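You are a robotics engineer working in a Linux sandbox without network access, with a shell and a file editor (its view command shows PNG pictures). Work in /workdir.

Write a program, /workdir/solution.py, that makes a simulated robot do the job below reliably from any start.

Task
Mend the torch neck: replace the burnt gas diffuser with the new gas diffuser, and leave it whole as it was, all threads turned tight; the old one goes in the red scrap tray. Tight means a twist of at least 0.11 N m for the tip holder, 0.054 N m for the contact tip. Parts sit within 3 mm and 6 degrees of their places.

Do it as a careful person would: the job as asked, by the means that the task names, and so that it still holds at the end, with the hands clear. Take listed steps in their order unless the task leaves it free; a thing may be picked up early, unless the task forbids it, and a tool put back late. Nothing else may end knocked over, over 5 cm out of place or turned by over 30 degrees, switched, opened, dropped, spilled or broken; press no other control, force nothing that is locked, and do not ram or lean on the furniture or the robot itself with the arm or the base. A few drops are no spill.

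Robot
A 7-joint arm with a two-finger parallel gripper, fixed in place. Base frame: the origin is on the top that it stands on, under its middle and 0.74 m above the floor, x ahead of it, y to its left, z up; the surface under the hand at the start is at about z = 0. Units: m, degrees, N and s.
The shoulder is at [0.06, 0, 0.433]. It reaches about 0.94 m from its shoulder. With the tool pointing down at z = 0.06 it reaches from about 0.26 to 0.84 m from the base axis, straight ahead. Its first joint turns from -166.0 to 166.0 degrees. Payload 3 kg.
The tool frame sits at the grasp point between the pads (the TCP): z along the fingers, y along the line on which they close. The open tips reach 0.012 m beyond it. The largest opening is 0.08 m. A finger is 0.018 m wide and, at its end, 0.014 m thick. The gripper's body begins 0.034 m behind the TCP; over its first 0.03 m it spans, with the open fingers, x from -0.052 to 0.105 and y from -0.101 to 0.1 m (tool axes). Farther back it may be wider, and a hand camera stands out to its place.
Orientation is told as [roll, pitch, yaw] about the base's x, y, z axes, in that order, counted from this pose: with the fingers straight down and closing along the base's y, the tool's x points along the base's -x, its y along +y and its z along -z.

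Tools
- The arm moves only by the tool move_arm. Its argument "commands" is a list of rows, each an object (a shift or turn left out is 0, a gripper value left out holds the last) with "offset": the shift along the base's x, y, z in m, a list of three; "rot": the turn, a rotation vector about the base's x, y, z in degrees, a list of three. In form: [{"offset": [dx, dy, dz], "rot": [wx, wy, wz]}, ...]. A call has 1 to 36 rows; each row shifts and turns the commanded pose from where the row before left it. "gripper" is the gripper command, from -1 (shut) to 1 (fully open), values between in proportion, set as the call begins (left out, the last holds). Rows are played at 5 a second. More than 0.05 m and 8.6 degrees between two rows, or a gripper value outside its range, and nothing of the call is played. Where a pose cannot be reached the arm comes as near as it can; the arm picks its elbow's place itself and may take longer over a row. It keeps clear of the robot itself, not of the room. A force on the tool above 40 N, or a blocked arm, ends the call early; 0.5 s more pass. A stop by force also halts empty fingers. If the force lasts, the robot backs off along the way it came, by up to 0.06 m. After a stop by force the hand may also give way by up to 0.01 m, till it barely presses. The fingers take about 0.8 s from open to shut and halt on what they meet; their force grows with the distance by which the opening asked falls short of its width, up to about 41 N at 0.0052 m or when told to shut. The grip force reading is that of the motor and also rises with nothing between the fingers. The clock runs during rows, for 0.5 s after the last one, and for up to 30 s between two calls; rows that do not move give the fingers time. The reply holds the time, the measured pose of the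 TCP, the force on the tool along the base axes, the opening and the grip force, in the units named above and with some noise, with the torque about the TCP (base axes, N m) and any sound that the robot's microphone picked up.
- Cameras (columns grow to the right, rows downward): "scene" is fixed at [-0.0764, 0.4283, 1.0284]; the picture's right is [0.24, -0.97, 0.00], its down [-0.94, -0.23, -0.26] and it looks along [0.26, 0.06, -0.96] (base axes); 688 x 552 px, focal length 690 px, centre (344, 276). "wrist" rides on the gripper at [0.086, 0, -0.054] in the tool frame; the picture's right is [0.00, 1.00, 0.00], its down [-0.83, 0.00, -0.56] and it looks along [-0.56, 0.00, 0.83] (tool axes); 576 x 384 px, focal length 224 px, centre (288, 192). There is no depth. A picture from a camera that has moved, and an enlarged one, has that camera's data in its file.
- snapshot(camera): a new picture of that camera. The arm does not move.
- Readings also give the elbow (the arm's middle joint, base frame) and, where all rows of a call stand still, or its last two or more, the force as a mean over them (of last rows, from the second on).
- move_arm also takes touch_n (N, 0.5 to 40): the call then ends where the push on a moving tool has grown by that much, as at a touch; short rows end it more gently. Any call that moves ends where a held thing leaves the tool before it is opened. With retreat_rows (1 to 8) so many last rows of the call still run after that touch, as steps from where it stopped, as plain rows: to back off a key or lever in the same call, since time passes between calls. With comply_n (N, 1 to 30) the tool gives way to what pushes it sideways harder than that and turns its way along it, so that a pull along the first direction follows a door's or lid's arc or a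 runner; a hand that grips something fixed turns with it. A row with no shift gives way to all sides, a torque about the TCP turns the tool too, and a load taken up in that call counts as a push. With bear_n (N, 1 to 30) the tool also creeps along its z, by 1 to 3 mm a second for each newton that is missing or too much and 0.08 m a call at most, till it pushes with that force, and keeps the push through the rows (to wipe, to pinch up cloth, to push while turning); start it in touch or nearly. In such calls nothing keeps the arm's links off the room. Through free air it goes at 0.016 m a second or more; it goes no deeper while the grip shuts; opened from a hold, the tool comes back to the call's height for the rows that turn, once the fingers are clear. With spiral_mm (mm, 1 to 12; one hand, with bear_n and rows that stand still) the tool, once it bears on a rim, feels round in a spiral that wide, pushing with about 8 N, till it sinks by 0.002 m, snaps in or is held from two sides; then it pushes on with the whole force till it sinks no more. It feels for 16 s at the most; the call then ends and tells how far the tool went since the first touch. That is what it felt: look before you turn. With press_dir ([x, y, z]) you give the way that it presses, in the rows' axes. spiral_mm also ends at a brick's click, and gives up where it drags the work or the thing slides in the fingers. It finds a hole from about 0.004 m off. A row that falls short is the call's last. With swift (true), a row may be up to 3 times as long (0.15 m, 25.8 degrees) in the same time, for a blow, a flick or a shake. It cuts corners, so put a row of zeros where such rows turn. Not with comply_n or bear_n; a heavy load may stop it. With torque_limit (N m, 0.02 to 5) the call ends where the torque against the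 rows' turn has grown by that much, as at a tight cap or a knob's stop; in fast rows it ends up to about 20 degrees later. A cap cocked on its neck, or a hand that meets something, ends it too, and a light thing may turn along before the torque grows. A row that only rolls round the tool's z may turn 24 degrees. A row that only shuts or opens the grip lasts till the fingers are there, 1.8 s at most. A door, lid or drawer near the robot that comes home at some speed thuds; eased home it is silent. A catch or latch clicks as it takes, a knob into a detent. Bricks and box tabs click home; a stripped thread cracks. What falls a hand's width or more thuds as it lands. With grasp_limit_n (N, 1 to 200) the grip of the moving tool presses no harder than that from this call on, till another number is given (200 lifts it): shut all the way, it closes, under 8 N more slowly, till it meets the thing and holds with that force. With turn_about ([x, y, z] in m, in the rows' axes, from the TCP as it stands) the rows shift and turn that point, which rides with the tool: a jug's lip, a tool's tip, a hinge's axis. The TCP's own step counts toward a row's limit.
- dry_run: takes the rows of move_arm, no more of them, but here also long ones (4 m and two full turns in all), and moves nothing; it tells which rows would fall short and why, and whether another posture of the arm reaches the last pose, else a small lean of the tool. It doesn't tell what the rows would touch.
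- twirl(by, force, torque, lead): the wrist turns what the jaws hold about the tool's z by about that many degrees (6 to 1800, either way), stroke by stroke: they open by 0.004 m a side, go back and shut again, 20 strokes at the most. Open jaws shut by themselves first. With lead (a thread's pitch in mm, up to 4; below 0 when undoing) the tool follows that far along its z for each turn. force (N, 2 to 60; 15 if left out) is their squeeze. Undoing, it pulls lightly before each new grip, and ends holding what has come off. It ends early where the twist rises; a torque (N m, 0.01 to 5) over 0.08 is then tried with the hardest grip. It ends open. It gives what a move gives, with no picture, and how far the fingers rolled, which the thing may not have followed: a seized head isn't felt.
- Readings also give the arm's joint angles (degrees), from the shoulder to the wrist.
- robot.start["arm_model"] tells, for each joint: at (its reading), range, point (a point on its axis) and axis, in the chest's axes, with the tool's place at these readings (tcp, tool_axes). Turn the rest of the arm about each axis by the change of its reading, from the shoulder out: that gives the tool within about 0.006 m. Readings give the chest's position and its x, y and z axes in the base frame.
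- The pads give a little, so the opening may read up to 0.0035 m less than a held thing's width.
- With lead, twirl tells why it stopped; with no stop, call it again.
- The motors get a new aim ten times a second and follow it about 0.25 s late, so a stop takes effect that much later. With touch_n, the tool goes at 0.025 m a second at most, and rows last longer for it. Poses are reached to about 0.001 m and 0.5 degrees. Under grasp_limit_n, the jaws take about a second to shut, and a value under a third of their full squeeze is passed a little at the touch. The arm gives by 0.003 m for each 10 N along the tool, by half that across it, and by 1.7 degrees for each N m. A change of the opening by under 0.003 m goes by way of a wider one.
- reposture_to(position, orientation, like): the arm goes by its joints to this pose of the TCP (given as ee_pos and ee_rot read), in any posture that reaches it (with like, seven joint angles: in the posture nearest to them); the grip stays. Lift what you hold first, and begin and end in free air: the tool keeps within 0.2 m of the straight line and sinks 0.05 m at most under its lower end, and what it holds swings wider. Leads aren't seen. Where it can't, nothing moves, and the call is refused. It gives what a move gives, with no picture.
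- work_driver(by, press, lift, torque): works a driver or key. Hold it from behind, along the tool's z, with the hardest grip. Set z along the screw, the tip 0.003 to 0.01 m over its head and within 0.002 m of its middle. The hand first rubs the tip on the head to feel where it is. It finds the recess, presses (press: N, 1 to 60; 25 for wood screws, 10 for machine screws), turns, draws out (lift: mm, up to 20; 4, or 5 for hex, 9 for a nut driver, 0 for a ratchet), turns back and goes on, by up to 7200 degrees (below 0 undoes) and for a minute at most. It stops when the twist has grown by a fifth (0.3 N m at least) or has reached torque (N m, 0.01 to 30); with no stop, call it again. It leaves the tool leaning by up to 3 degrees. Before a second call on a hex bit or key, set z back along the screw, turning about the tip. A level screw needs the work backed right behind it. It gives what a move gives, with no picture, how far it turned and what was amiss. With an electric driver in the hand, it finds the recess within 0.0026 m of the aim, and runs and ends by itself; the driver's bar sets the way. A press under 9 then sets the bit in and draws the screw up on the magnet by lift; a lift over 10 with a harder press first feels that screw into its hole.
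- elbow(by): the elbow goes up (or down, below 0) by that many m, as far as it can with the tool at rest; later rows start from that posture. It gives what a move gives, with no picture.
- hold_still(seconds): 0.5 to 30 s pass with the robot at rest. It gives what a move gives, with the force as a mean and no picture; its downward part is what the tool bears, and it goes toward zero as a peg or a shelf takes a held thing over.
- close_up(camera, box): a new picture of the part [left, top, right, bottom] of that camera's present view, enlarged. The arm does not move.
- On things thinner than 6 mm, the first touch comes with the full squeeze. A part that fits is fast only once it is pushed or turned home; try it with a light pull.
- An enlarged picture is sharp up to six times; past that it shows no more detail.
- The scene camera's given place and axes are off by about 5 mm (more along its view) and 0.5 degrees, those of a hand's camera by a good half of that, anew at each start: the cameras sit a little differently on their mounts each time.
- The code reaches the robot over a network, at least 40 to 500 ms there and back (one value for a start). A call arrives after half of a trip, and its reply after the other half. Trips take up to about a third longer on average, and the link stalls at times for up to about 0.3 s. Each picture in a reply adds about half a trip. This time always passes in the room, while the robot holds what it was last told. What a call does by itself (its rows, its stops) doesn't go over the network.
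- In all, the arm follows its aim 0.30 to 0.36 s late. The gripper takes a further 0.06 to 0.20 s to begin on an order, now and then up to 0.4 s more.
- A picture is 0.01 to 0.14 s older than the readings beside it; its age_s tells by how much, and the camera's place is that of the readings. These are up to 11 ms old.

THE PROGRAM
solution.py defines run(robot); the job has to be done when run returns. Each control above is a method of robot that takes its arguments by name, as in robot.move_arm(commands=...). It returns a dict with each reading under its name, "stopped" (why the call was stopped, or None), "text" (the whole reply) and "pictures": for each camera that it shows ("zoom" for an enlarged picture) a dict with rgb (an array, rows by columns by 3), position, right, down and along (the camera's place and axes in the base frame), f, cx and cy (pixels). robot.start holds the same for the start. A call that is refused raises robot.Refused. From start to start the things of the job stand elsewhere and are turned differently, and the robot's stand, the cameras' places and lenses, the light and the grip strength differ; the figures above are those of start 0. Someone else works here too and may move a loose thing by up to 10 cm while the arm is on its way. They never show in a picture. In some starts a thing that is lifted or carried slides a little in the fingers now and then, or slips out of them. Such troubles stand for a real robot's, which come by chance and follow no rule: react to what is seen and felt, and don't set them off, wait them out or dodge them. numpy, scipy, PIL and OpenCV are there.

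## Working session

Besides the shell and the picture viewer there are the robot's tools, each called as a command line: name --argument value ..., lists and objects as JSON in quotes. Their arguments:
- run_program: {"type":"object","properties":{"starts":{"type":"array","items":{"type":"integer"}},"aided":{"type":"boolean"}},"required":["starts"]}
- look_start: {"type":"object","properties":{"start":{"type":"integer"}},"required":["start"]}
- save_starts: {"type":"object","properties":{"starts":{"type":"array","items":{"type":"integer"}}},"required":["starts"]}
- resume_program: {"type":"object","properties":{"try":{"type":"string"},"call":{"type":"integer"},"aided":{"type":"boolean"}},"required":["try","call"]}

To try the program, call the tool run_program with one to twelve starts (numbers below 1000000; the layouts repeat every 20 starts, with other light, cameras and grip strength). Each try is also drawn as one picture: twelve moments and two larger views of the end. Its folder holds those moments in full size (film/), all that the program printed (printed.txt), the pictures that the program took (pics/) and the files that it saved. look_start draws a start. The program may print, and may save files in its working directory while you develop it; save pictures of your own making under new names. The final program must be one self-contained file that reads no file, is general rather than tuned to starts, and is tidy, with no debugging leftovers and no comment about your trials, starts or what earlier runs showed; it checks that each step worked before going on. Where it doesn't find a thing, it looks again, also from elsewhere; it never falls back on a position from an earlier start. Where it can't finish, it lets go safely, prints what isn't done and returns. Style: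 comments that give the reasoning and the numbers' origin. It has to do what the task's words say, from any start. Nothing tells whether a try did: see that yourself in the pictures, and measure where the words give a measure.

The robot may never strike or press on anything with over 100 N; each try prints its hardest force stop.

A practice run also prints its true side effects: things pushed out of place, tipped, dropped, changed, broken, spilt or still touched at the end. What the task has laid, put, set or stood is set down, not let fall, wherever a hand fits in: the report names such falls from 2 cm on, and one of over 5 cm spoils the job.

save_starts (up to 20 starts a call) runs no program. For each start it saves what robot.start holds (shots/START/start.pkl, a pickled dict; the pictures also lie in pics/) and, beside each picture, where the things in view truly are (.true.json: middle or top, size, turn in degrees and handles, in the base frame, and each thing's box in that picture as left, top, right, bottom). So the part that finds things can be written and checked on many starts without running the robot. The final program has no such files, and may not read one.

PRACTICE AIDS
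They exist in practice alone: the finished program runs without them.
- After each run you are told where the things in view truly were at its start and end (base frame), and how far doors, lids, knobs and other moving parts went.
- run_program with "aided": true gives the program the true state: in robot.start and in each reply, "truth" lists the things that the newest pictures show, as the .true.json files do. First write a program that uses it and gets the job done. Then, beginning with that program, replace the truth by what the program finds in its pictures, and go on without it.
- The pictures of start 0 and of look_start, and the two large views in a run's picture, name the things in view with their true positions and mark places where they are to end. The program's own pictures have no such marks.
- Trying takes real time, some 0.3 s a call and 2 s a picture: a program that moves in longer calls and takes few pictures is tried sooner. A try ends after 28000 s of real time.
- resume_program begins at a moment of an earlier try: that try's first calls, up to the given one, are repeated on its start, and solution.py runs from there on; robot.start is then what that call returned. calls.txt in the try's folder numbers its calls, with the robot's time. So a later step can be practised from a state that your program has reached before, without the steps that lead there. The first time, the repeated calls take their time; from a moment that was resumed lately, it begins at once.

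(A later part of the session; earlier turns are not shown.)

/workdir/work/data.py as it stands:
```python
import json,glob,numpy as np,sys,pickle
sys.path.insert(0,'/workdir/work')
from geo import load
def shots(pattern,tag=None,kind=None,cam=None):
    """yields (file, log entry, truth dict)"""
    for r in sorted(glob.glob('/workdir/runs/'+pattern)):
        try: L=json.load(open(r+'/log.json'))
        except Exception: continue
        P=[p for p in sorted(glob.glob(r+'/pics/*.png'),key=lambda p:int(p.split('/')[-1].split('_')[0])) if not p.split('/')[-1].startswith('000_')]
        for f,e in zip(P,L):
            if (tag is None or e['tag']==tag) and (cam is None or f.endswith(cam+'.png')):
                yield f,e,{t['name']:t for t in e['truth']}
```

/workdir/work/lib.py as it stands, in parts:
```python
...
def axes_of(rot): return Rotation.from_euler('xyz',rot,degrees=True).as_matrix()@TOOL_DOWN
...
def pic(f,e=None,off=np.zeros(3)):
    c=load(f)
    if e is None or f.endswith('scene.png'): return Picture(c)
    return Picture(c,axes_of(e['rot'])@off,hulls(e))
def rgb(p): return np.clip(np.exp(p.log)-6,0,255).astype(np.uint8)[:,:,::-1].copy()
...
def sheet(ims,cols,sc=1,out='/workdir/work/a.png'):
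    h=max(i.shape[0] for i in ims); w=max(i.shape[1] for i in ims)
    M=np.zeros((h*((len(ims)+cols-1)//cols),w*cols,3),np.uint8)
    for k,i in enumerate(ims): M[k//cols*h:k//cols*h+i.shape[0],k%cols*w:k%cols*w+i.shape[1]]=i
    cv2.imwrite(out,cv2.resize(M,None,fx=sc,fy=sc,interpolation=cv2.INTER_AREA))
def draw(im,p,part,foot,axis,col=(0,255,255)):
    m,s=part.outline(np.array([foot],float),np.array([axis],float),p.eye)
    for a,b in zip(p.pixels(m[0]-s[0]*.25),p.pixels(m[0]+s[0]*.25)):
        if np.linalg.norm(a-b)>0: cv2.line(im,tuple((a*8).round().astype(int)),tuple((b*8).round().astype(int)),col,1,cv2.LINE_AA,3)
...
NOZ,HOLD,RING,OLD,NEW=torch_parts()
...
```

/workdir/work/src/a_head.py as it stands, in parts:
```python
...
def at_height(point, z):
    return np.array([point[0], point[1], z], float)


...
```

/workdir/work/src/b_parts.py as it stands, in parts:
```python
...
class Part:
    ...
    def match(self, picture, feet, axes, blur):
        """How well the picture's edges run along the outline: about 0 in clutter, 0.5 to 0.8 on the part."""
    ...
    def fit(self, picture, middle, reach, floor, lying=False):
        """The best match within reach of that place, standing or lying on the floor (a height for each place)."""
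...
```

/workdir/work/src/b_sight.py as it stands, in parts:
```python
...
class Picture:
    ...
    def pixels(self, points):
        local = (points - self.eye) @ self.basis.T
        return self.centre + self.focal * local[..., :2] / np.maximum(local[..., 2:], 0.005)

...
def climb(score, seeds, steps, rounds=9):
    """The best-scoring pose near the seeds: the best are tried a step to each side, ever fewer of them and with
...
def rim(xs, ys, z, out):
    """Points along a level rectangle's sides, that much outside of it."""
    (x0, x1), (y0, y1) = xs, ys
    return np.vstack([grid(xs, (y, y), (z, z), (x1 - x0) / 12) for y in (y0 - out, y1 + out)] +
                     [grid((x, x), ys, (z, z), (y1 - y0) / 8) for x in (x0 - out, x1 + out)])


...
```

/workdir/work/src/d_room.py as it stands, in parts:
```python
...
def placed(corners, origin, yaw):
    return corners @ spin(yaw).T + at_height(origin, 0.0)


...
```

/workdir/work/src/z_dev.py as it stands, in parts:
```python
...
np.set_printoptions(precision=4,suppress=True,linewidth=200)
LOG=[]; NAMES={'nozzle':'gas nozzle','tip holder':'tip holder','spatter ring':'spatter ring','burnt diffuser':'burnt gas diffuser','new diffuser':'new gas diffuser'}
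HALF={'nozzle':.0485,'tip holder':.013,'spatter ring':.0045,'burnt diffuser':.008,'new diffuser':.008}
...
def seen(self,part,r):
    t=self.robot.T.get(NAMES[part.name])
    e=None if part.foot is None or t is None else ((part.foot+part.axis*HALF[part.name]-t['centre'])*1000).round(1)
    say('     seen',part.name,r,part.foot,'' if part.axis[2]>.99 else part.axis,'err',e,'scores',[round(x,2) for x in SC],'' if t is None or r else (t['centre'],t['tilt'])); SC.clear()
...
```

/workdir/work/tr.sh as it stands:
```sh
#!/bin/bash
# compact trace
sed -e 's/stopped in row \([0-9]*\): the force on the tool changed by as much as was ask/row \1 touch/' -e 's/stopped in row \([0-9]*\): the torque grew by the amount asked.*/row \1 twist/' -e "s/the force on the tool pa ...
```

```bash
cd /workdir; grep -l SLID runs/025*/trace.txt; work/tr.sh runs/025_start3 | grep -A75 "take_from_bench:nozzle" | head -70; echo; work/tr.sh runs/025_start4 | head -30
```

```text
runs/025_start14/trace.txt
runs/025_start2/trace.txt
runs/025_start3/trace.txt
runs/025_start4/trace.txt
runs/025_start9/trace.txt
[217 t=412.8] take_from_bench:nozzle
     seen nozzle True [0.0296 0.4491 0.    ]  err [-0.4  0.1 -0.5] scores [0.78, 0.31] 
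     inhand nozzle [ 1.5  0.1 25.8] tilt 1 w 0.0235 434.9
[226 t=434.9] thread_on:nozzle
   SLID nozzle [-5.5  1.2 25.4] tilt 12 w 0.0234 438.3
   SLID nozzle [-20.6  -0.3  17.9] tilt 40 w 0.0231 445.5
    ! 230 {'touch_n': 6} 445.5 [0.1894, 0.4497, 0.2169] [0.0, 0.0, 151.7] F [0.0, 0.2, -1.6] Tz 0.01 w 0.0231 row 32 touch  []
    ! 231 {'bear_n': 8, 'spiral_mm': 4} 453.7 [0.1795, 0.4522, 0.2023] [1.0, -1.1, 151.8] F [-0.4, 0.6, -2.1] Tz 0.0 w 0.023 stopped in row 5: it sank and bears again, or is held from two sides;   []
   SLID nozzle [-14.   -0.4  22.4] tilt 29 w 0.023 455.0
    ! 232 {'touch_n': 6} 455.0 [0.1772, 0.4533, 0.2011] [-0.2, -1.1, 151.8] F [-3.8, 1.0, -2.3] Tz 0.03 w 0.023 row 4 touche  []
   SLID nozzle [-0.8  1.7 27.1] tilt 5 w 0.0227 460.6
    ! 233 {'bear_n': 8, 'spiral_mm': 4} 460.6 [0.1691, 0.4567, 0.1781] [-0.7, 0.7, 152.1] F [-0.7, 0.9, -1.6] Tz 0.01 w 0.0227 stopped in row 5: it sank and bears again, or is held from two sides;   []
    ! 234 {'touch_n': 6} 461.9 [0.1692, 0.4571, 0.1781] [0.0, 0.8, 152.0] F [-1.0, 0.0, -1.5] Tz 0.02 w 0.0226 row 3 touche  []
   SLID nozzle [-4.8  0.9 26.8] tilt 10 w 0.0226 470.4
    ! 235 {'bear_n': 8, 'spiral_mm': 4} 470.4 [0.1645, 0.4593, 0.106] [0.1, 2.2, 152.1] F [-0.9, -2.5, 13.3] Tz 0.02 w 0.0226   []
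   MOVED gas nozzle [0.16, 0.46, 0.09] [0.095, 0.462, 0.02] 82 476.2
[238 t=478.4] look_at_torch:nozzle
     seen nozzle False None  err None scores [0.13, 0.15] ([0.096, 0.461, 0.014], 90)
[246 t=483.9] search:nozzle
[246 t=483.9] look_at_torch:nozzle
     seen nozzle False None  err None scores [0.14, 0.1] ([0.096, 0.461, 0.014], 90)
     seen nozzle False None  err None scores [0.18, 0.5, 0.15, 0.33, 0.17, 0.35, 0.17, 0.39, 0.23, 0.31, 0.14, 0.39] ([0.096, 0.461, 0.014], 90)
     seen nozzle True [0.1468 0.4592 0.0133] [-0.9996 -0.0293  0.    ] err [ 2.3 -3.2 -0.7] scores [0.06, 0.39, 0.17, 0.51, 0.16, 0.33, 0.17, 0.35, 0.17, 0.39, 0.22, 0.31] 
[269 t=493.3] take_from_bench:nozzle
     seen nozzle True [0.1432 0.4623 0.0133] [-0.9997 -0.0258  0.    ] err [-1.3  0.  -0.7] scores [0.18, 0.58] 
     inhand nozzle [1.7 0.2 0.6] tilt 90 w 0.0258 561.3
[278 t=561.3] park:nozzle
    ! 282 {'touch_n': 3} 572.1 [0.35, 0.4522, 0.0718] [-0.3, -50.2, -138.5] F [0.0, 0.0, -0.4] Tz 0.01 w 0.026 row 15 touch  []
     seen nozzle True [0.3493 0.4521 0.    ]  err [-2.7 -0.9 -0.5] scores [0.52, 0.12] 
[286 t=575.5] take_from_bench:nozzle
     seen nozzle True [0.3509 0.4531 0.    ]  err [-1.1  0.1 -0.5] scores [0.69, 0.24] 
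     inhand nozzle [ 0.   2.  40.6] tilt 3 w 0.0002 598.3
   TROUBLE in take_from_bench it slipped out of the fingers
[298 t=604.7] search:nozzle
     seen nozzle True [0.3507 0.451  0.    ]  err [-1.3 -2.  -0.5] scores [0.91, 0.12] 
[302 t=607.8] take_from_bench:nozzle
     seen nozzle True [0.351  0.4526 0.    ]  err [-1.  -0.4 -0.5] scores [0.7, 0.26] 
     inhand nozzle [ 0.6  0.  -0. ] tilt 1 w 0.0264 642.0
[311 t=642.0] thread_on:nozzle
    ! 316 {'touch_n': 6} 659.1 [0.1896, 0.4507, 0.1585] [0.4, -0.3, -134.8] F [0.8, 0.1, -5.1] Tz -0.03 w 0.0263 row 24 touch  []
    ! 317 {'touch_n': 16} 662.6 [0.1906, 0.4513, 0.1538] [0.2, 0.2, -135.0] F [2.6, 0.4, 0.3] Tz -0.03 w 0.0261 row 14 touch snap []
[319 t=666.2] look_at_torch:nozzle
     seen nozzle True [0.1893 0.4497 0.083 ]  err [-0.7 -1.3 -1.5] scores [0.64] 

[0 t=0.0] find_torch
[11 t=15.9] calibrate
     camera [ 0.8122  1.3485 -3.4752] {'teal': [0.24, 0.4994, 90.3262], 'red': [0.1396, 0.6277, 83.9465], 'tan': [0.2434, 0.2679, 89.5281], 'white': [0.4748, 0.5245, 287.3882]} [('gas nozzle', [0.24, 0.5, 0.133], -90.0), ('red scr
[23 t=44.2] search:new diffuser
     seen new diffuser True [0.1827 0.3675 0.    ]  err [-1.3  1.5  0. ] scores [0.79, 0.47] 
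[27 t=50.3] take_from_torch:nozzle
     inhand nozzle [ 0.7 -0.3 -0.2] tilt 0 w 0.026 65.3
    ! 33 {} 65.3 [0.2401, 0.4998, 0.1656] [0.1, -0.1, -165.2] F [-0.2, 0.4, -1.0] Tz 0.04 w 0.026  pop []
[34 t=68.3] park:nozzle
   SLID nozzle [ 0.9 -0.2  1.8] tilt 4 w 0.026 72.7
    ! 38 {'touch_n': 3} 76.7 [0.0809, 0.4792, 0.0726] [0.1, -0.1, -165.2] F [0.5, -0.5, -1.5] Tz -0.01 w 0.026 row 15 touch  []
     seen nozzle True [0.0843 0.4794 0.    ]  err [ 0.3 -0.6 -0.5] scores [0.78, 0.32] 
[42 t=80.2] take_from_torch:tip holder
[47 t=95.2] unscrew:tip holder
[81 t=162.8] park:tip holder
     inhand tip holder [-0.2  0.   2.9] tilt 1 w 0.0151 170.1
    ! 85 {'touch_n': 3} 170.1 [0.3799, 0.4187, 0.0307] [-0.2, -0.4, -119.7] F [1.0, 0.0, 1.3] Tz 0.01 w 0.0151 row 14 touch  []
     seen tip holder True [0.3791 0.4173 0.    ]  err [-0.9 -1.7  0. ] scores [0.7, 0.31] 
[89 t=173.6] take_from_torch:spatter ring
[96 t=187.2] park:spatter ring
     inhand spatter ring [ 0.1  0.4 -0.6] tilt 0 w 0.018 195.2
    ! 100 {'touch_n': 3} 195.2 [0.3404, 0.259, 0.0125] [0.1, -0.5, -139.6] F [0.1, -1.1, 1.6] Tz 0.0 w 0.018 row 15 touch  []
     seen spatter ring True [0.3414 0.2589 0.    ]  err [ 0.4 -0.1 -0.5] scores [0.7, 0.51] 
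[104 t=198.5] take_from_torch:burnt diffuser
[111 t=213.3] scrap:burnt diffuser
     inhand burnt diffuser [ 0.1 -0.2  0.2] tilt 0 w 0.0177 231.9
    ! 117 {'touch_n': 3} 235.7 [0.142, 0.6262, 0.0189] [0.2, 0.1, 0.1] F [0.0, -0.5, 0.2] Tz 0.01 w 0.0177 row 15 touch  []
     seen burnt diffuser True [0.1413 0.6259 0.004 ]  err [ 0.3 -0.1  0. ] scores [0.71, 0.46] 
[121 t=239.0] take_from_bench:new diffuser
     seen new diffuser True [0.1838 0.3655 0.    ]  err [-0.2 -0.5  0. ] scores [0.74, 0.47] 
```

```bash
cd /workdir; work/tr.sh runs/025_start14 | sed -n '/park:tip/,$p' | head -90; echo; work/tr.sh runs/025_start12 | grep -B8 -A14 "TROUBLE" | head -50
```

```text
[85 t=164.8] park:tip holder
     inhand tip holder [ 0.5 -0.6  0.9] tilt 0 w 0.0149 172.4
    ! 89 {'touch_n': 3} 172.4 [-0.0096, 0.4105, 0.0279] [0.2, 0.0, -119.8] F [-0.7, -0.3, 0.7] Tz 0.0 w 0.0149 row 15 touch  []
     seen tip holder True [-0.0095  0.4099  0.    ]  err [-0.5 -1.1  0. ] scores [0.7, 0.34] 
[93 t=175.7] take_from_torch:spatter ring
[100 t=188.7] park:spatter ring
     inhand spatter ring [-0.  -0.1 -0.7] tilt 0 w 0.0178 196.9
    ! 104 {'touch_n': 3} 196.9 [-0.0905, 0.6288, 0.0125] [-0.2, 0.3, -119.7] F [-0.1, -0.4, 0.7] Tz 0.02 w 0.0178 row 15 touch  []
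     seen spatter ring True [-0.0893  0.6302  0.    ]  err [ 0.7  0.2 -0.5] scores [0.66, 0.5] 
[108 t=200.0] take_from_torch:burnt diffuser
[115 t=213.7] scrap:burnt diffuser
     inhand burnt diffuser [-0.6 -0.1 -0.1] tilt 24 w 0.0182 220.3
    ! 125 {'touch_n': 3} 229.6 [0.2047, 0.7803, 0.0199] [0.1, 24.2, -100.1] F [0.7, 0.8, 0.4] Tz -0.03 w 0.0182 row 16 touch  []
     seen burnt diffuser True [0.2047 0.788  0.004 ]  err [-0.3 -0.   0. ] scores [0.74, 0.47] 
[129 t=232.7] take_from_bench:new diffuser
     seen new diffuser False None  err None scores [0.2, 0.47] ([0.287, 0.358, 0.008], 0)
     seen new diffuser False None  err None scores [] ([0.287, 0.358, 0.008], 0)
   TROUBLE in take_from_bench the new diffuser is not where it was
[137 t=251.4] search:new diffuser
     seen new diffuser True [0.2899 0.3573 0.    ]  err [ 2.9 -0.7  0. ] scores [0.73, 0.43] 
[141 t=254.9] take_from_bench:new diffuser
     seen new diffuser True [0.2872 0.3583 0.    ]  err [0.2 0.3 0. ] scores [0.71, 0.48] 
     inhand new diffuser [-0.7  0.3 -0.1] tilt 0 w 0.0183 277.2
[150 t=277.2] thread_on:new diffuser
    ! 154 {'touch_n': 6} 287.6 [0.1909, 0.5501, 0.1152] [0.2, 0.0, 0.1] F [-0.1, 0.7, 1.0] Tz 0.02 w 0.0183 row 33 touch  []
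[156 t=291.2] look_at_torch:new diffuser
     seen new diffuser True [0.1903 0.55   0.1018]  err [-0.7  0.   1.8] scores [0.62] 
[160 t=292.5] take_from_bench:spatter ring
     seen spatter ring True [-0.09    0.6299  0.    ]  err [-0.  -0.1 -0.5] scores [0.66, 0.49] 
     inhand spatter ring [ 0.1 -0.1 -0.3] tilt 0 w 0.0182 312.9
[169 t=312.9] thread_on:spatter ring
    ! 173 {'touch_n': 6} 322.3 [0.1901, 0.5501, 0.1285] [-0.2, 0.1, 0.1] F [0.5, -0.4, 1.0] Tz -0.01 w 0.0182 row 25 touch  []
[175 t=325.4] look_at_torch:spatter ring
     seen spatter ring True [0.1903 0.55   0.1184]  err [-0.7  0.   1.9] scores [0.56] 
[179 t=326.8] take_from_torch:spatter ring
     inhand spatter ring [-0.6  0.1  2.6] tilt 0 w 0.0179 335.4
[186 t=336.9] thread_on:spatter ring
    ! 190 {'touch_n': 6} 344.2 [0.1895, 0.5507, 0.132] [-0.2, 0.1, 0.1] F [-1.5, -0.6, 1.0] Tz 0.02 w 0.0179 row 25 touch  []
    ! 191 {'bear_n': 8, 'spiral_mm': 4} 349.5 [0.1893, 0.5491, 0.1321] [0.8, -0.1, -0.4] F [0.9, 1.0, 0.3] Tz -0.03 w 0.0179 stopped in row 5: it sank and bears again, or is held from two sides;   []
[193 t=352.7] look_at_torch:spatter ring
     seen spatter ring True [0.1903 0.55   0.1164]  err [ 0.3  0.  -0.1] scores [0.55] 
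[197 t=354.0] take_from_bench:tip holder
     seen tip holder True [-0.0082  0.4111  0.    ]  err [0.8 0.1 0. ] scores [0.69, 0.29] 
     inhand tip holder [ 2.  -0.5 -0.2] tilt 0 w 0.0159 376.9
[206 t=376.9] screw_on:tip holder
[206 t=376.9] thread_on:tip holder
   SLID tip holder [2.  0.2 2.4] tilt 0 w 0.0148 384.5
    ! 210 {'touch_n': 6} 388.7 [0.1912, 0.5517, 0.1627] [0.0, 0.0, -148.4] F [-0.2, -0.1, 0.4] Tz 0.0 w 0.0148 row 16 touch  []
    ! 211 {'bear_n': 8, 'spiral_mm': 4} 397.1 [0.1891, 0.5491, 0.1588] [-0.2, 0.3, -148.4] F [0.3, 2.1, -0.2] Tz 0.01 w 0.0148 stopped in row 5: it sank and bears again, or is held from two sides;   []
    ! 212 {'touch_n': 6} 398.4 [0.1891, 0.5491, 0.1588] [-0.1, 0.3, -148.4] F [0.4, 0.7, -1.0] Tz -0.02 w 0.0148 row 4 touche  []
    ! 213 {'bear_n': 8, 'spiral_mm': 4} 405.1 [0.189, 0.5492, 0.1587] [-0.1, 0.6, -148.6] F [-0.3, 0.6, 1.0] Tz -0.05 w 0.0148 stopped in row 5: it sank and bears again, or is held from two sides;   []
   TROUBLE in thread_on the tip holder does not go on
   TROUBLE in screw_on the tip holder does not go on
[215 t=409.4] park:tip holder
    ! 219 {'touch_n': 3} 416.9 [0.0908, 0.4105, 0.0287] [0.2, 0.2, -148.2] F [0.1, 0.3, 0.4] Tz -0.01 w 0.0148 row 14 touch  []
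     seen tip holder True [0.0916 0.4108 0.    ]  err [-0.4 -0.2  0. ] scores [0.72, 0.36] 
[223 t=420.2] take_from_bench:tip holder
     seen tip holder True [0.0917 0.411  0.    ]  err [-0.3 -0.   0. ] scores [0.72, 0.37] 
     inhand tip holder [ 0.3  0.4 -0.4] tilt 0 w 0.016 441.4
[232 t=441.4] screw_on:tip holder
[232 t=441.4] thread_on:tip holder
    ! 236 {'touch_n': 6} 448.4 [0.1897, 0.5497, 0.1563] [-0.1, -0.1, -148.5] F [0.7, -0.2, 0.3] Tz -0.01 w 0.016 row 18 touch  []
     inhand tip holder [0.1 0.2 0.7] tilt 0 w 0.016 461.1
     inhand tip holder [ 0.   0.2 -0.2] tilt 0 w 0.0159 469.7
     inhand tip holder [-0.   0.2 -0.3] tilt 0 w 0.016 478.4
     inhand tip holder [-0.2 -0.1 -0.1] tilt 0 w 0.0161 486.6
     inhand tip holder [-0.1 -0.1  0.1] tilt 0 w 0.0162 499.4
    ! 257 {'torque_limit': 0.06} 499.4 [0.1903, 0.5499, 0.1505] [0.1, 0.1, -24.2] F [0.2, -0.6, -0.1] Tz -0.02 w 0.0162 row 31 twist
     inhand tip holder [ 0.  -0.3  0.1] tilt 0 w 0.0158 507.3
    ! 261 {'torque_limit': 0.13} 507.3 [0.1898, 0.5505, 0.1511] [0.1, 0.1, 85.8] F [-0.6, 0.9, 0.2] Tz -0.1 w 0.0158 row 7 twist
     inhand tip holder [-0.6 -0.1  0.1] tilt 0 w 0.0166 515.0
    ! 265 {'torque_limit': 0.18} 515.0 [0.1906, 0.5493, 0.1509] [0.2, 0.2, 131.6] F [-2.2, -0.8, -0.2] Tz -0.15 w 0.0166 row 10 twist
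[267 t=518.5] look_at_torch:tip holder
     seen tip holder True [0.1903 0.55   0.1258]  err [0.3 0.  0.8] scores [0.72] 
[271 t=519.9] tighten_tip
    ! 277 {'torque_limit': 0.11} 529.2 [0.1907, 0.5499, 0.1685] [0.1, 0.1, 155.0] F [-0.5, -0.3, 0.7] Tz -0.09 w 0.0111 row 5 twist
[279 t=532.6] take_from_bench:nozzle
     seen nozzle True [0.0325 0.5517 0.    ]  err [ 0.5 -0.3 -0.5] scores [0.78, 0.27] 
     inhand nozzle [-0.8 -0.1 -0.4] tilt 0 w 0.0264 553.3
[288 t=553.3] thread_on:nozzle
    ! 293 {'touch_n': 6} 569.9 [0.1907, 0.5498, 0.158] [0.1, 0.1, 155.3] F [-0.7, -0.9, -2.9] Tz 0.03 w 0.0264 row 24 touch  []
    ! 294 {'touch_n': 16} 573.3 [0.1906, 0.5505, 0.1528] [0.3, 0.1, 155.3] F [0.5, 0.2, 0.5] Tz -0.01 w 0.0264 row 14 touch snap []
[296 t=576.9] look_at_torch:nozzle
     seen nozzle True [0.1903 0.55   0.0836]  err [ 0.3  0.  -0.9] scores [0.8] 

    ! 60 {'gripper': -1.0} 139.8 [0.2398, 0.4498, 0.1552] [-0.3, 0.0, 0.0] F [0.1, -0.4, 0.3] Tz -0.02 w 0.0147 stopped in row 1: FORCE40
[81 t=186.3] park:tip holder
     inhand tip holder [ 0.  -0.2  1.1] tilt 1 w 0.0148 195.4
    ! 85 {'touch_n': 3} 195.4 [0.0195, 0.5935, 0.0282] [0.1, 0.0, -119.8] F [-0.7, 0.2, 0.8] Tz -0.01 w 0.0148 row 14 touch  []
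     seen tip holder True [0.0185 0.5928 0.    ]  err [-0.5 -0.2  0. ] scores [0.73, 0.32] 
[89 t=199.5] take_from_torch:spatter ring
[96 t=216.1] park:spatter ring
    ! 98 {} 221.1 [-0.0415, 0.3502, 0.038] [0.1, 0.0, -119.8] F [0.4, 1.1, 0.3] Tz -0.02 w 0.0002 stopped in row 11: the held thing left the tool; the commanded pose is thud []
   TROUBLE in park it slipped out of the fingers
[101 t=227.6] search:spatter ring
     seen spatter ring True [-0.0051  0.365   0.    ]  err [-1.1  1.  -0.5] scores [0.7, 0.38] 
[105 t=234.6] take_from_torch:burnt diffuser
     inhand burnt diffuser [ 0.1  0.2 -0. ] tilt 0 w 0.0182 250.3
[112 t=252.6] scrap:burnt diffuser
    ! 118 {'touch_n': 3} 272.4 [0.1759, 0.6645, 0.0194] [-0.1, 0.2, 165.2] F [0.2, -0.1, 0.3] Tz 0.04 w 0.0182 row 16 touch  []
     seen burnt diffuser True [0.1759 0.6647 0.004 ]  err [-0.1  0.7  0. ] scores [0.76, 0.49] 
[122 t=276.2] take_from_bench:new diffuser
     seen new diffuser True [0.3159 0.3108 0.    ]  err [-0.1  0.8  0. ] scores [0.7, 0.47] 
     inhand new diffuser [ 0.9  0.  -0.3] tilt 0 w 0.0184 301.5
[131 t=301.5] thread_on:new diffuser
    ! 135 {'touch_n': 6} 313.6 [0.2385, 0.4507, 0.1134] [0.1, 0.0, 155.1] F [-0.5, 0.2, 1.1] Tz -0.03 w 0.0184 row 35 touch  []
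[137 t=317.8] look_at_torch:new diffuser
     seen new diffuser True [0.2399 0.4508 0.0998]  err [-1.1  0.8 -0.2] scores [0.64] 
```

```bash
cd /workdir/work; cat > t_hand.py <<'E'
from lib import *
import re
NAMES={'nozzle':'gas nozzle','tip holder':'tip holder','spatter ring':'spatter ring','burnt diffuser':'burnt gas diffuser','new diffuser':'new gas diffuser'}
HALF={'nozzle':.0485,'tip holder':.013,'spatter ring':.0045,'burnt diffuser':.008,'new diffuser':.008}
PARTS={p.name:p for p in (NOZ,HOLD,RING,OLD,NEW)}
def inhand(pattern):
    for f,e,t in shots(pattern):
        if e['tag'].startswith('inhand:'):
            n=e['tag'][7:]; A=axes_of(e['rot']); tt=t.get(NAMES[n])
            d=None if tt is None else ((np.array(tt['centre'])-e['p'])@A-e['hold'][0]-np.array(e['hold'][1])*HALF[n])*1000
            yield f,e,PARTS[n],d,(tt or {}).get('tilt')
if __name__=='__main__':
    ims=[];seen={}
    for f,e,part,d,tilt in inhand('025_*'):
        big=d is not None and np.abs(d).max()>2
        seen[part.name]=seen.get(part.name,0)+(not big)
        if big or seen[part.name]<2:
            p=pic(f,e,np.array(e['err'])); im=rgb(p); A=axes_of(e['rot'])
            draw(im,p,part,A@e['hold'][0]+e['p'],A@e['hold'][1])
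            cv2.putText(im,f"{f.split('/')[3][4:]} {None if d is None else d.round(1)} {tilt}",(2,14),0,.45,(255,255,255),1); ims.append(im)
    print(len(ims),ims[0].shape); sheet(ims[:18],6,.9)
E
python3 t_hand.py
```

```text
14 (384, 576, 3)
```

View /workdir/work/a.png

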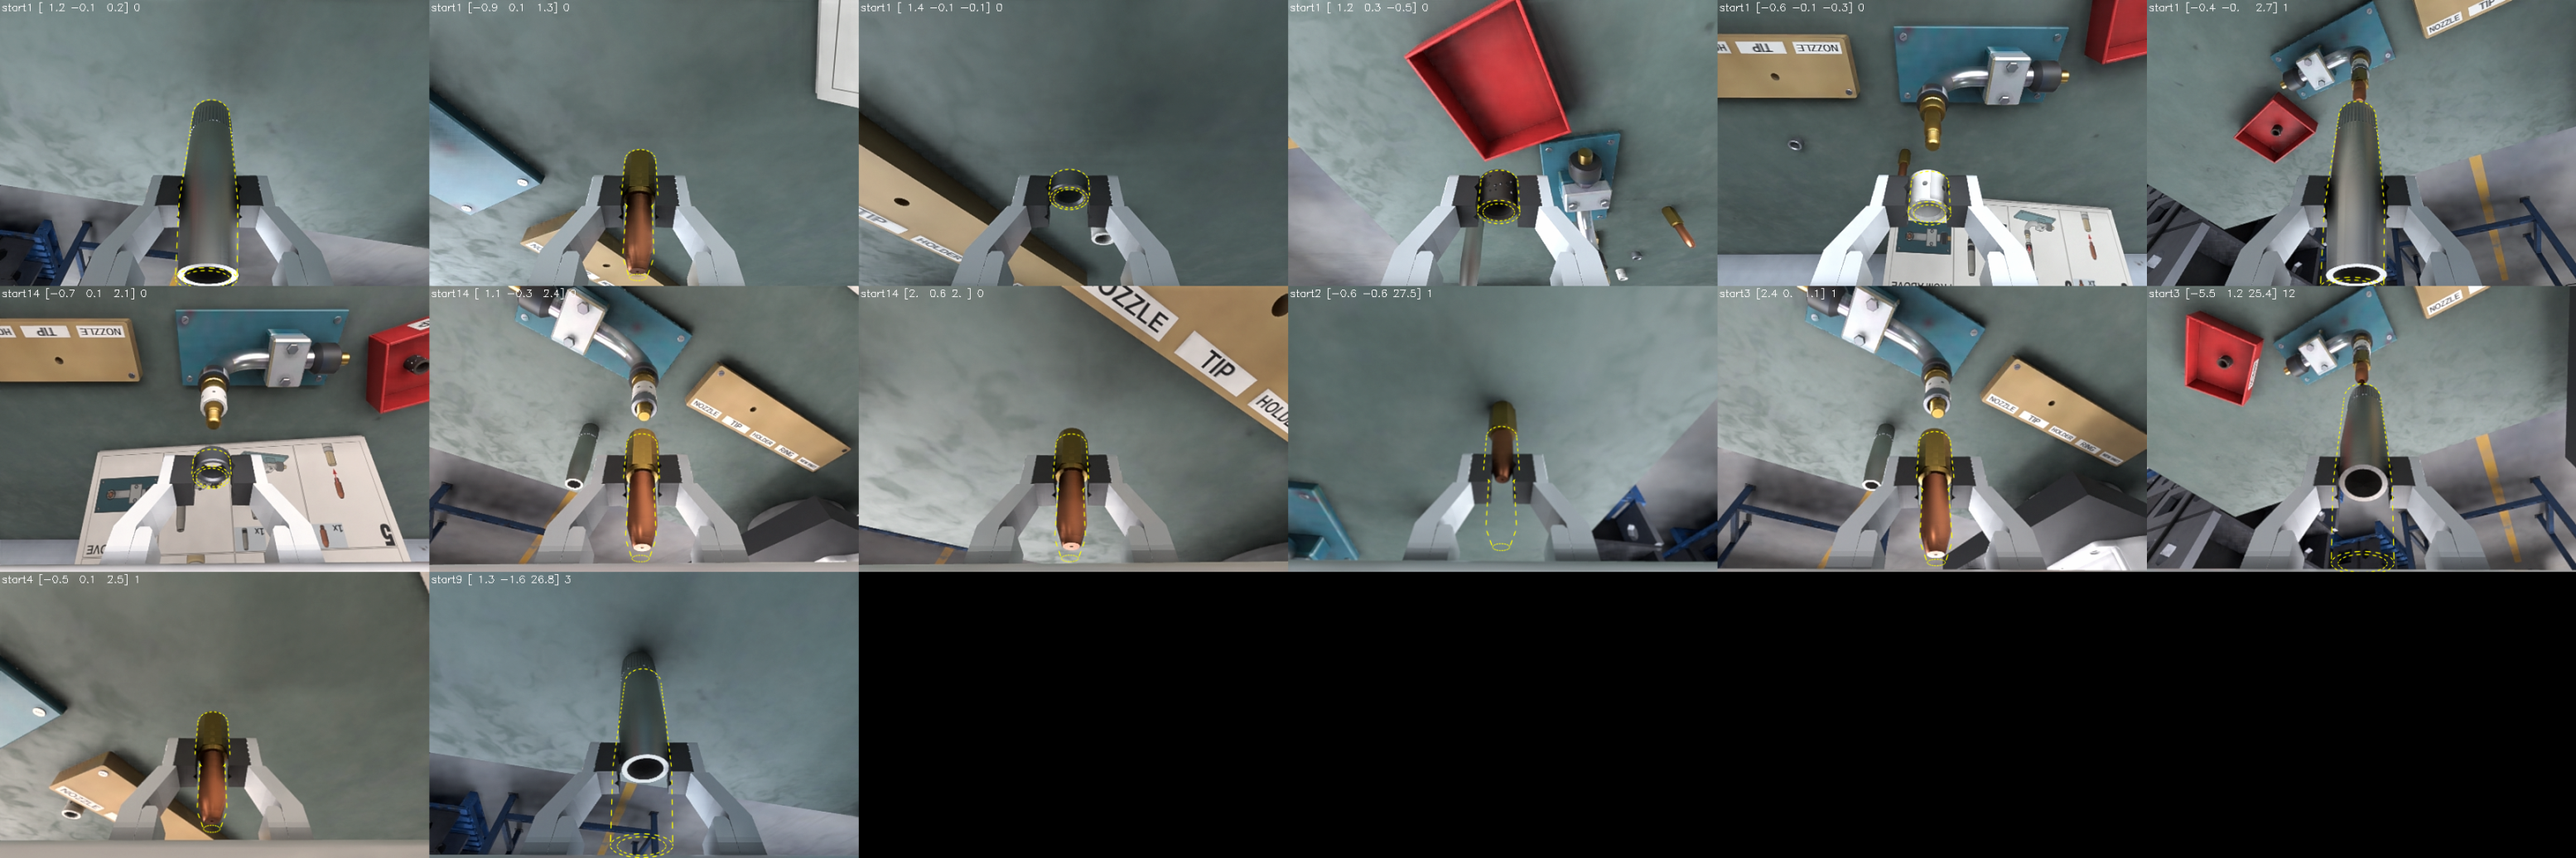

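```bash
cd /workdir/work
cat > t_hand2.py <<'E'
from t_hand import *
import time
def fit_in_hand(part,picture,p,A,foot,axis):
    at=foot-axis*(foot@axis)
    def posed(q):
        axes=Rotation.from_euler('y',q[:,2:3],degrees=True).apply(axis)
        feet=at+(foot@axis-q[:,1:2])*axes+np.cross((0,1,0),axes)*q[:,:1]+q[:,3:4]*[0,1,0]
        return p+feet@A.T,axes@A.T
    sharp=picture.focal/.1
    seeds=np.array(list(product((-.003,0,.003),np.arange(-.002,part.height-part.grip+.013,.002),range(-30,31,5),(0,))))
    q,score=climb(lambda q,share: part.match(picture,*posed(q),sharp*max(.001*share,.00025)),seeds,[.0015,.0015,3,.0006])
    (f,),(a,)=posed(q[None]); return score,f,a,q
rows=[]
for f,e,part,d,tilt in inhand('025_*'):
    p=pic(f,e,np.array(e['err'])); A=axes_of(e['rot']); foot,axis=map(np.array,e['hold']); t0=time.time()
    p.visible[:]=1
    s,F,ax,q=fit_in_hand(part,p,np.array(e['p']),A,foot,axis)
    dv=((F+ax*HALF[part.name]-e['p'])@A-foot-axis*HALF[part.name])*1000
    print(f.split('/')[3][4:],part.name[:6],round(s,2),'fit',dv.round(1),round(q[2],1),'true',d if d is None else d.round(1),tilt,round(time.time()-t0,1))
    if d is not None: rows.append((part.name,d,dv))
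for n in PARTS:
    D=np.array([r[1] for r in rows if r[0]==n and abs(r[1][2])<8]); V=np.array([r[2] for r in rows if r[0]==n and abs(r[1][2])<8])
    print(n,'true',D.mean(0).round(1),D.std(0).round(1),'fit-true',(V-D).mean(0).round(1),(V-D).std(0).round(1))
E
python3 t_hand2.py | sort -k2,2 -s
```

```text
start1 burnt  0.7 fit [-2.7 -0.6  2.4] 0.3 true [ 1.2  0.3 -0.5] 0 1.2
start10 burnt  0.66 fit [-1.9 -0.8  1.8] 0.8 true [-0.   0.3 -0.6] 0 1.3
start11 burnt  0.71 fit [-1.8 -0.6  0.9] 0.9 true [ 0.2 -0.5 -0.5] 0 1.5
start12 burnt  0.71 fit [-2.  -0.9  1.8] 0.6 true [ 0.6  0.  -0.7] 0 1.3
start14 burnt  0.68 fit [-2.5  0.8  3.2] 2.7 true [-0.2 -0.1 -1. ] 24 1.1
start14 burnt  0.68 fit [-1.3  0.6  1.6] 0.4 true [-0.6 -0.1 -0.1] 24 1.2
start2 burnt  0.65 fit [-2.4 -1.   3.7] 4.4 true [0.4 0.1 0.8] 0 1.1
start3 burnt  0.68 fit [-0.9 -0.8  1.5] 1.4 true [ 0.3  0.2 -0.3] 0 1.1
start4 burnt  0.57 fit [ 1.2 -0.2  0.8] 21.9 true [ 0.1 -0.2 -0.1] 0 1.1
start5 burnt  0.53 fit [ 1.8 -0.1  0.2] 5.4 true [ 0.6  0.1 -0.5] 0 1.5
start6 burnt  0.72 fit [-2.6 -0.1  1.1] 0.6 true [ 0.3  0.4 -0.9] 0 1.0
start9 burnt  0.74 fit [-2.   0.8  2.2] -0.0 true [ 0.3  0.5 -0.1] 0 1.1
burnt diffuser true [ 0.3  0.1 -0.4] [0.4 0.3 0.5] fit-true [-1.7 -0.3  2.1] [1.5 0.7 0.9]
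new diffuser true [ 0.3 -0.1 -0.1] [0.5 0.2 0.3] fit-true [-3.4 -0.3  3.9] [1.4 0.6 1.8]
tip holder true [0.4 0.  0.8] [1.  0.3 1. ] fit-true [-1.7 -0.1  0.8] [1.4 0.6 0.7]
start1 new di 0.55 fit [-3.6 -0.9  4.4] 6.2 true [-0.6 -0.1 -0.3] 0 1.6
start12 new di 0.62 fit [-3.2 -0.8  3.7] 4.7 true [ 0.6  0.2 -0.5] 0 1.2
start14 new di 0.56 fit [-2.4 -0.8  6.1] 22.5 true [ 0.  -0.1 -0.5] 0 1.1
start3 new di 0.66 fit [-4.1  0.2  4.4] 3.4 true [ 1.2 -0.2  0.1] 0 1.2
start4 new di 0.58 fit [-4.1 -0.2  4.2] 5.0 true [ 0.4 -0.3  0. ] 0 1.7
start5 new di 0.7 fit [-3.2  0.6  3.6] 4.7 true [ 0.7 -0.   0.1] 0 1.4
start6 new di 0.55 fit [-0.7 -0.4  0.4] 0.0 true [-0.1  0.   0.3] 0 1.1
start1 nozzle 0.73 fit [-0.7  0.5  1.4] 0.0 true [ 1.2 -0.1  0.2] 0 1.8
start1 nozzle 0.6 fit [-1.   0.8  1.2] -1.0 true [ 0.1 -0.3  0.2] 1 1.8
start1 nozzle 0.64 fit [-0.5  1.1  3.9] 0.6 true [-0.4 -0.   2.7] 1 1.8
start10 nozzle 0.6 fit [ 0.  -1.   0.6] -0.9 true [0.2 0.1 0. ] 0 1.7
start11 nozzle 0.63 fit [-0.6  0.4  1. ] 0.2 true [ 0.5 -0.2 -0.5] 0 1.9
start12 nozzle 0.67 fit [-1.5 -0.7  1.1] -0.4 true [-0.4  0.3 -0.9] 0 1.7
start12 nozzle 0.62 fit [-1.1 -0.8  1.5] -0.1 true [ 0.8  0.  -0. ] 1 1.8
start14 nozzle 0.72 fit [0.3 0.4 0.5] -1.0 true [ 0.2  0.4 -0.3] 0 1.5
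start14 nozzle 0.62 fit [ 0.7 -0.   0.5] -0.9 true [-0.6  0.6 -0.1] 0 2.2
start2 nozzle 0.66 fit [-0.1  0.7  0.7] -0.6 true [0.7 0.1 0. ] 0 1.6
start3 nozzle 0.66 fit [-0.9 -0.1  1.2] -0.5 true [ 0.8  0.3 -0.8] 0 1.5
start3 nozzle 0.69 fit [-7.3  0.8 26.5] -12.3 true [-5.5  1.2 25.4] 12 1.8
start3 nozzle 0.76 fit [ 0.1 -0.7  2.5] 1.1 true [ 1.2 -0.3  0.7] 5 1.9
start3 nozzle 0.58 fit [-0.6 -0.7  1.2] -0.4 true [ 1.  -0.  -0.5] 1 2.0
start4 nozzle 0.73 fit [0.2 0.9 2.9] 3.2 true [ 0.9 -0.2  1.8] 4 1.8
start4 nozzle 0.58 fit [-2.2  0.9  1.3] -0.8 true [-1.  -0.1 -0.5] 0 2.0
start5 nozzle 0.58 fit [-3.6 -0.5  2.3] 3.7 true [ 0.7 -0.4 -0.3] 0 1.7
start5 nozzle 0.63 fit [-4.9  0.2  2.9] 3.9 true [ 0.5 -0.6 -0.4] 1 2.2
start6 nozzle 0.73 fit [ 0.9 -0.8 -0.3] -0.1 true [ 0.3  0.5 -0.4] 0 1.9
start6 nozzle 0.74 fit [ 1.1 -0.6  0. ] -0.0 true [ 0.   0.6 -0.3] 1 1.8
start9 nozzle 0.55 fit [-9.6  0.3 32.8] -3.0 true [ 1.3 -1.6 26.8] 3 1.5
spatter ring true [ 0.1  0.1 -0.1] [0.6 0.3 0.8] fit-true [-4.6 -0.2  3.3] [1.8 0.6 3.1]
start1 spatte 0.61 fit [-3.6 -0.4  2.9] -2.6 true [ 1.4 -0.1 -0.1] 0 1.3
start1 spatte 0.51 fit [-3.9 -0.9 -3.9] 8.2 true [-0.8  0.2 -0.2] 1 1.3
start10 spatte 0.56 fit [-8.5 -0.6  8. ] -4.2 true [-0.   0.6 -0.2] 0 2.2
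start11 spatte 0.72 fit [-5.1 -0.4  3.5] -3.6 true [-0.2 -0.1 -0.8] 0 1.4
start12 spatte 0.8 fit [-4.2 -0.7  3.6] -4.0 true [ 0.2  0.1 -0.6] 0 1.1
start14 spatte 0.67 fit [-3.   0.6  3.1] -4.0 true [ 0.5  0.3 -0.7] 0 1.1
start14 spatte 0.62 fit [-5.9  1.   5.1] -10.3 true [0.3 0.7 0.2] 0 1.2
start14 spatte 0.6 fit [-5.4  0.4  6.5] -4.0 true [-0.7  0.1  2.1] 0 1.2
start2 spatte 0.55 fit [-7.9  0.5 10.3] -4.1 true [ 1.1 -0.1  1.9] 1 1.0
start3 spatte 0.68 fit [-4.5 -0.6  3.5] -4.0 true [ 0.1 -0.4 -0.9] 1 1.3
start3 spatte 0.73 fit [-4.6  0.1  4.1] -3.0 true [ 0.2 -0.3  0. ] 0 1.3
start4 spatte 0.69 fit [-4.9  0.6  3.8] -4.1 true [-0.2 -0.  -0.3] 0 1.3
start4 spatte 0.5 fit [-5.6 -0.6 -4.7] -9.2 true [-0.8 -0.  -0.3] 0 1.5
start5 spatte 0.8 fit [-3.9 -0.3  2.9] -2.7 true [ 0.3  0.2 -0.4] 0 1.3
start5 spatte 0.79 fit [-3.7  0.5  2.4] -2.8 true [ 0.3  0.2 -0.7] 0 1.3
start6 spatte 0.78 fit [-2.7 -0.8  1.8] -2.6 true [-0.1  0.2 -0.5] 0 1.0
start6 spatte 0.63 fit [-1.9 -0.4  1.3] -1.1 true [-0.6  0.2 -0.1] 0 1.3
start9 spatte 0.81 fit [-3.   0.8  2.8] -3.4 true [ 0.4 -0.2 -0.6] 0 1.3
start1 tip ho 0.71 fit [-4.  -0.3  3.2] 7.1 true [-0.9  0.1  1.3] 0 1.2
start1 tip ho 0.73 fit [-2.4  0.1  0.6] -1.1 true [ 0.5 -0.3  0.4] 0 1.0
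start10 tip ho 0.75 fit [-1.4 -0.8  2.5] -0.1 true [ 0.2 -0.3  1.8] 0 1.2
start11 tip ho 0.72 fit [-2.3 -0.7  1.9] 1.6 true [-0.7  0.   1.4] 0 1.2
start12 tip ho 0.7 fit [-0.7 -0.3  1.7] 0.4 true [-0.3  0.5  0.5] 1 1.3
start12 tip ho 0.79 fit [-0.3 -0.9  0.4] -1.0 true [ 0.7 -0.1 -0.3] 0 1.3
start14 tip ho 0.74 fit [-0.5  0.5  1.6] 6.7 true [1.  0.2 0.9] 0 1.1
start14 tip ho 0.73 fit [1.3 0.5 1.9] -2.9 true [ 1.1 -0.3  2.4] 0 1.6
start14 tip ho 0.75 fit [1.7 0.4 2. ] -3.4 true [2.  0.6 2. ] 0 1.4
start14 tip ho 0.75 fit [ 1.2  1.  -0.2] -0.2 true [ 0.3  0.6 -0.5] 0 1.1
start2 tip ho 0.67 fit [-3.2  0.6 28.2] -1.3 true [-0.6 -0.6 27.5] 1 1.2
start3 tip ho 0.73 fit [-3.9 -0.8  3. ] 0.7 true [-0.8 -0.2  1.8] 0 1.1
start3 tip ho 0.71 fit [-2.4 -0.2  2.6] -1.9 true [2.4 0.  1.1] 1 1.2
start4 tip ho 0.69 fit [-3.9 -0.2  5. ] 5.5 true [-0.5  0.1  2.5] 1 1.5
start4 tip ho 0.74 fit [-0.1  0.7  0.5] 0.3 true [ 1.3 -0.3  0.1] 0 1.4
start5 tip ho 0.69 fit [-3.   0.3  1.9] 4.2 true [-0.4 -0.   0.6] 0 1.3
start5 tip ho 0.72 fit [-1.1  0.3  1.1] 3.5 true [ 1.7 -0.1 -0.4] 0 1.5
start6 tip ho 0.66 fit [-1.2 -0.4  1.3] 7.3 true [-0.5 -0.3  1.1] 0 1.3
start6 tip ho 0.67 fit [-0.1 -0.7  0. ] 7.0 true [ 1.1  0.  -0.6] 0 1.4
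start9 tip ho 0.74 fit [-0.9  0.6 -0.7] -7.4 true [-0.  -0.2 -1. ] 0 1.2
nozzle true [0.4 0.  0. ] [0.6 0.3 0.9] fit-true [-1.1 -0.   1.4] [1.6 0.8 0.8]
```

```bash
cd /workdir/work; cat > t_ly.py <<'E'
from lib import *
ims=[]
for f,e,t in shots('025_start3',cam='zoom'):
    if e['tag']=='recognise:nozzle' and int(f.split('/')[-1].split('_')[0])>280:
        p=pic(f,e,np.array(e['err'])); tt=t['gas nozzle']; c=np.array(tt['centre'])
        u=p.pixels(c)
        if not (0<u[0]<576 and 0<u[1]<384): continue
        s=NOZ.fit(p,at_height(c,0),.012,lambda q:0*q[:,0],tt['tilt']>45)
        im=rgb(p); draw(im,p,NOZ,s.foot,s.axis); cv2.putText(im,f"{f.split('/')[-1]} {s.score:.2f}",(2,14),0,.5,(255,255,255),1); ims.append(im)
sheet(ims[:9],3,1)
E
python3 t_ly.py
```

```text
(no output)
```

View /workdir/work/a.png

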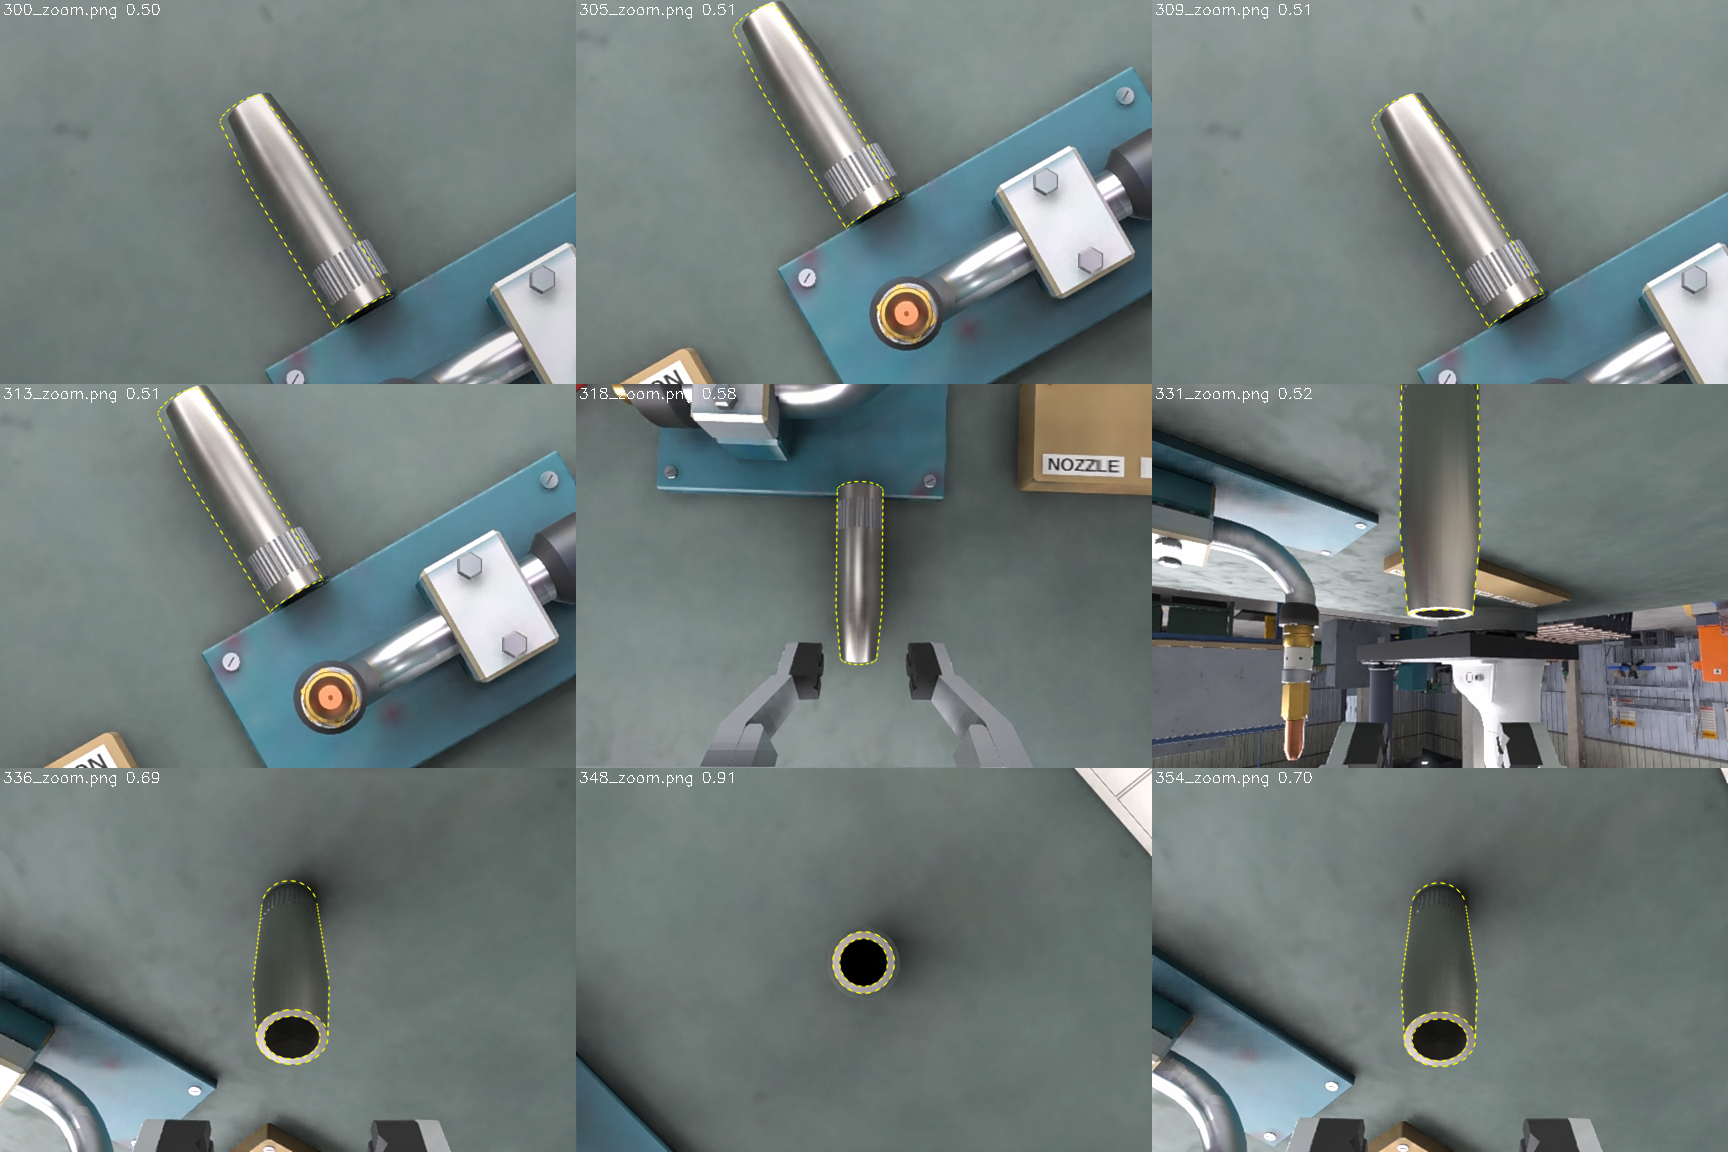

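```bash
cd /workdir/work; cat > t_9.py <<'E'
from lib import *
ims=[]
L=[x for x in shots('025_start9',cam='wrist')]
for f,e,t in [L[0],L[1]]+L[-3:-1]:
    p=pic(f,e,np.array(e['err'])); im=cv2.resize(rgb(p),None,fx=1.5,fy=1.5,interpolation=cv2.INTER_CUBIC)
    for P,col in ((rim((-.18,.155),(-.135,.225),.1,0),(0,255,255)),(rim((-.18,.155),(-.135,.225),0,0),(0,0,255)),(placed(rim((-.145,.145),(-.035,.035),.014,0),[.268,-.2445],-.4),(255,0,255))):
        for u,v in p.pixels(P)*1.5:
            if abs(u)<3000 and abs(v)<3000: cv2.circle(im,(int(u),int(v)),2,col,-1)
    ims.append(im)
sheet(ims,2,1)
E
python3 t_9.py
```

```text
(no output)
```

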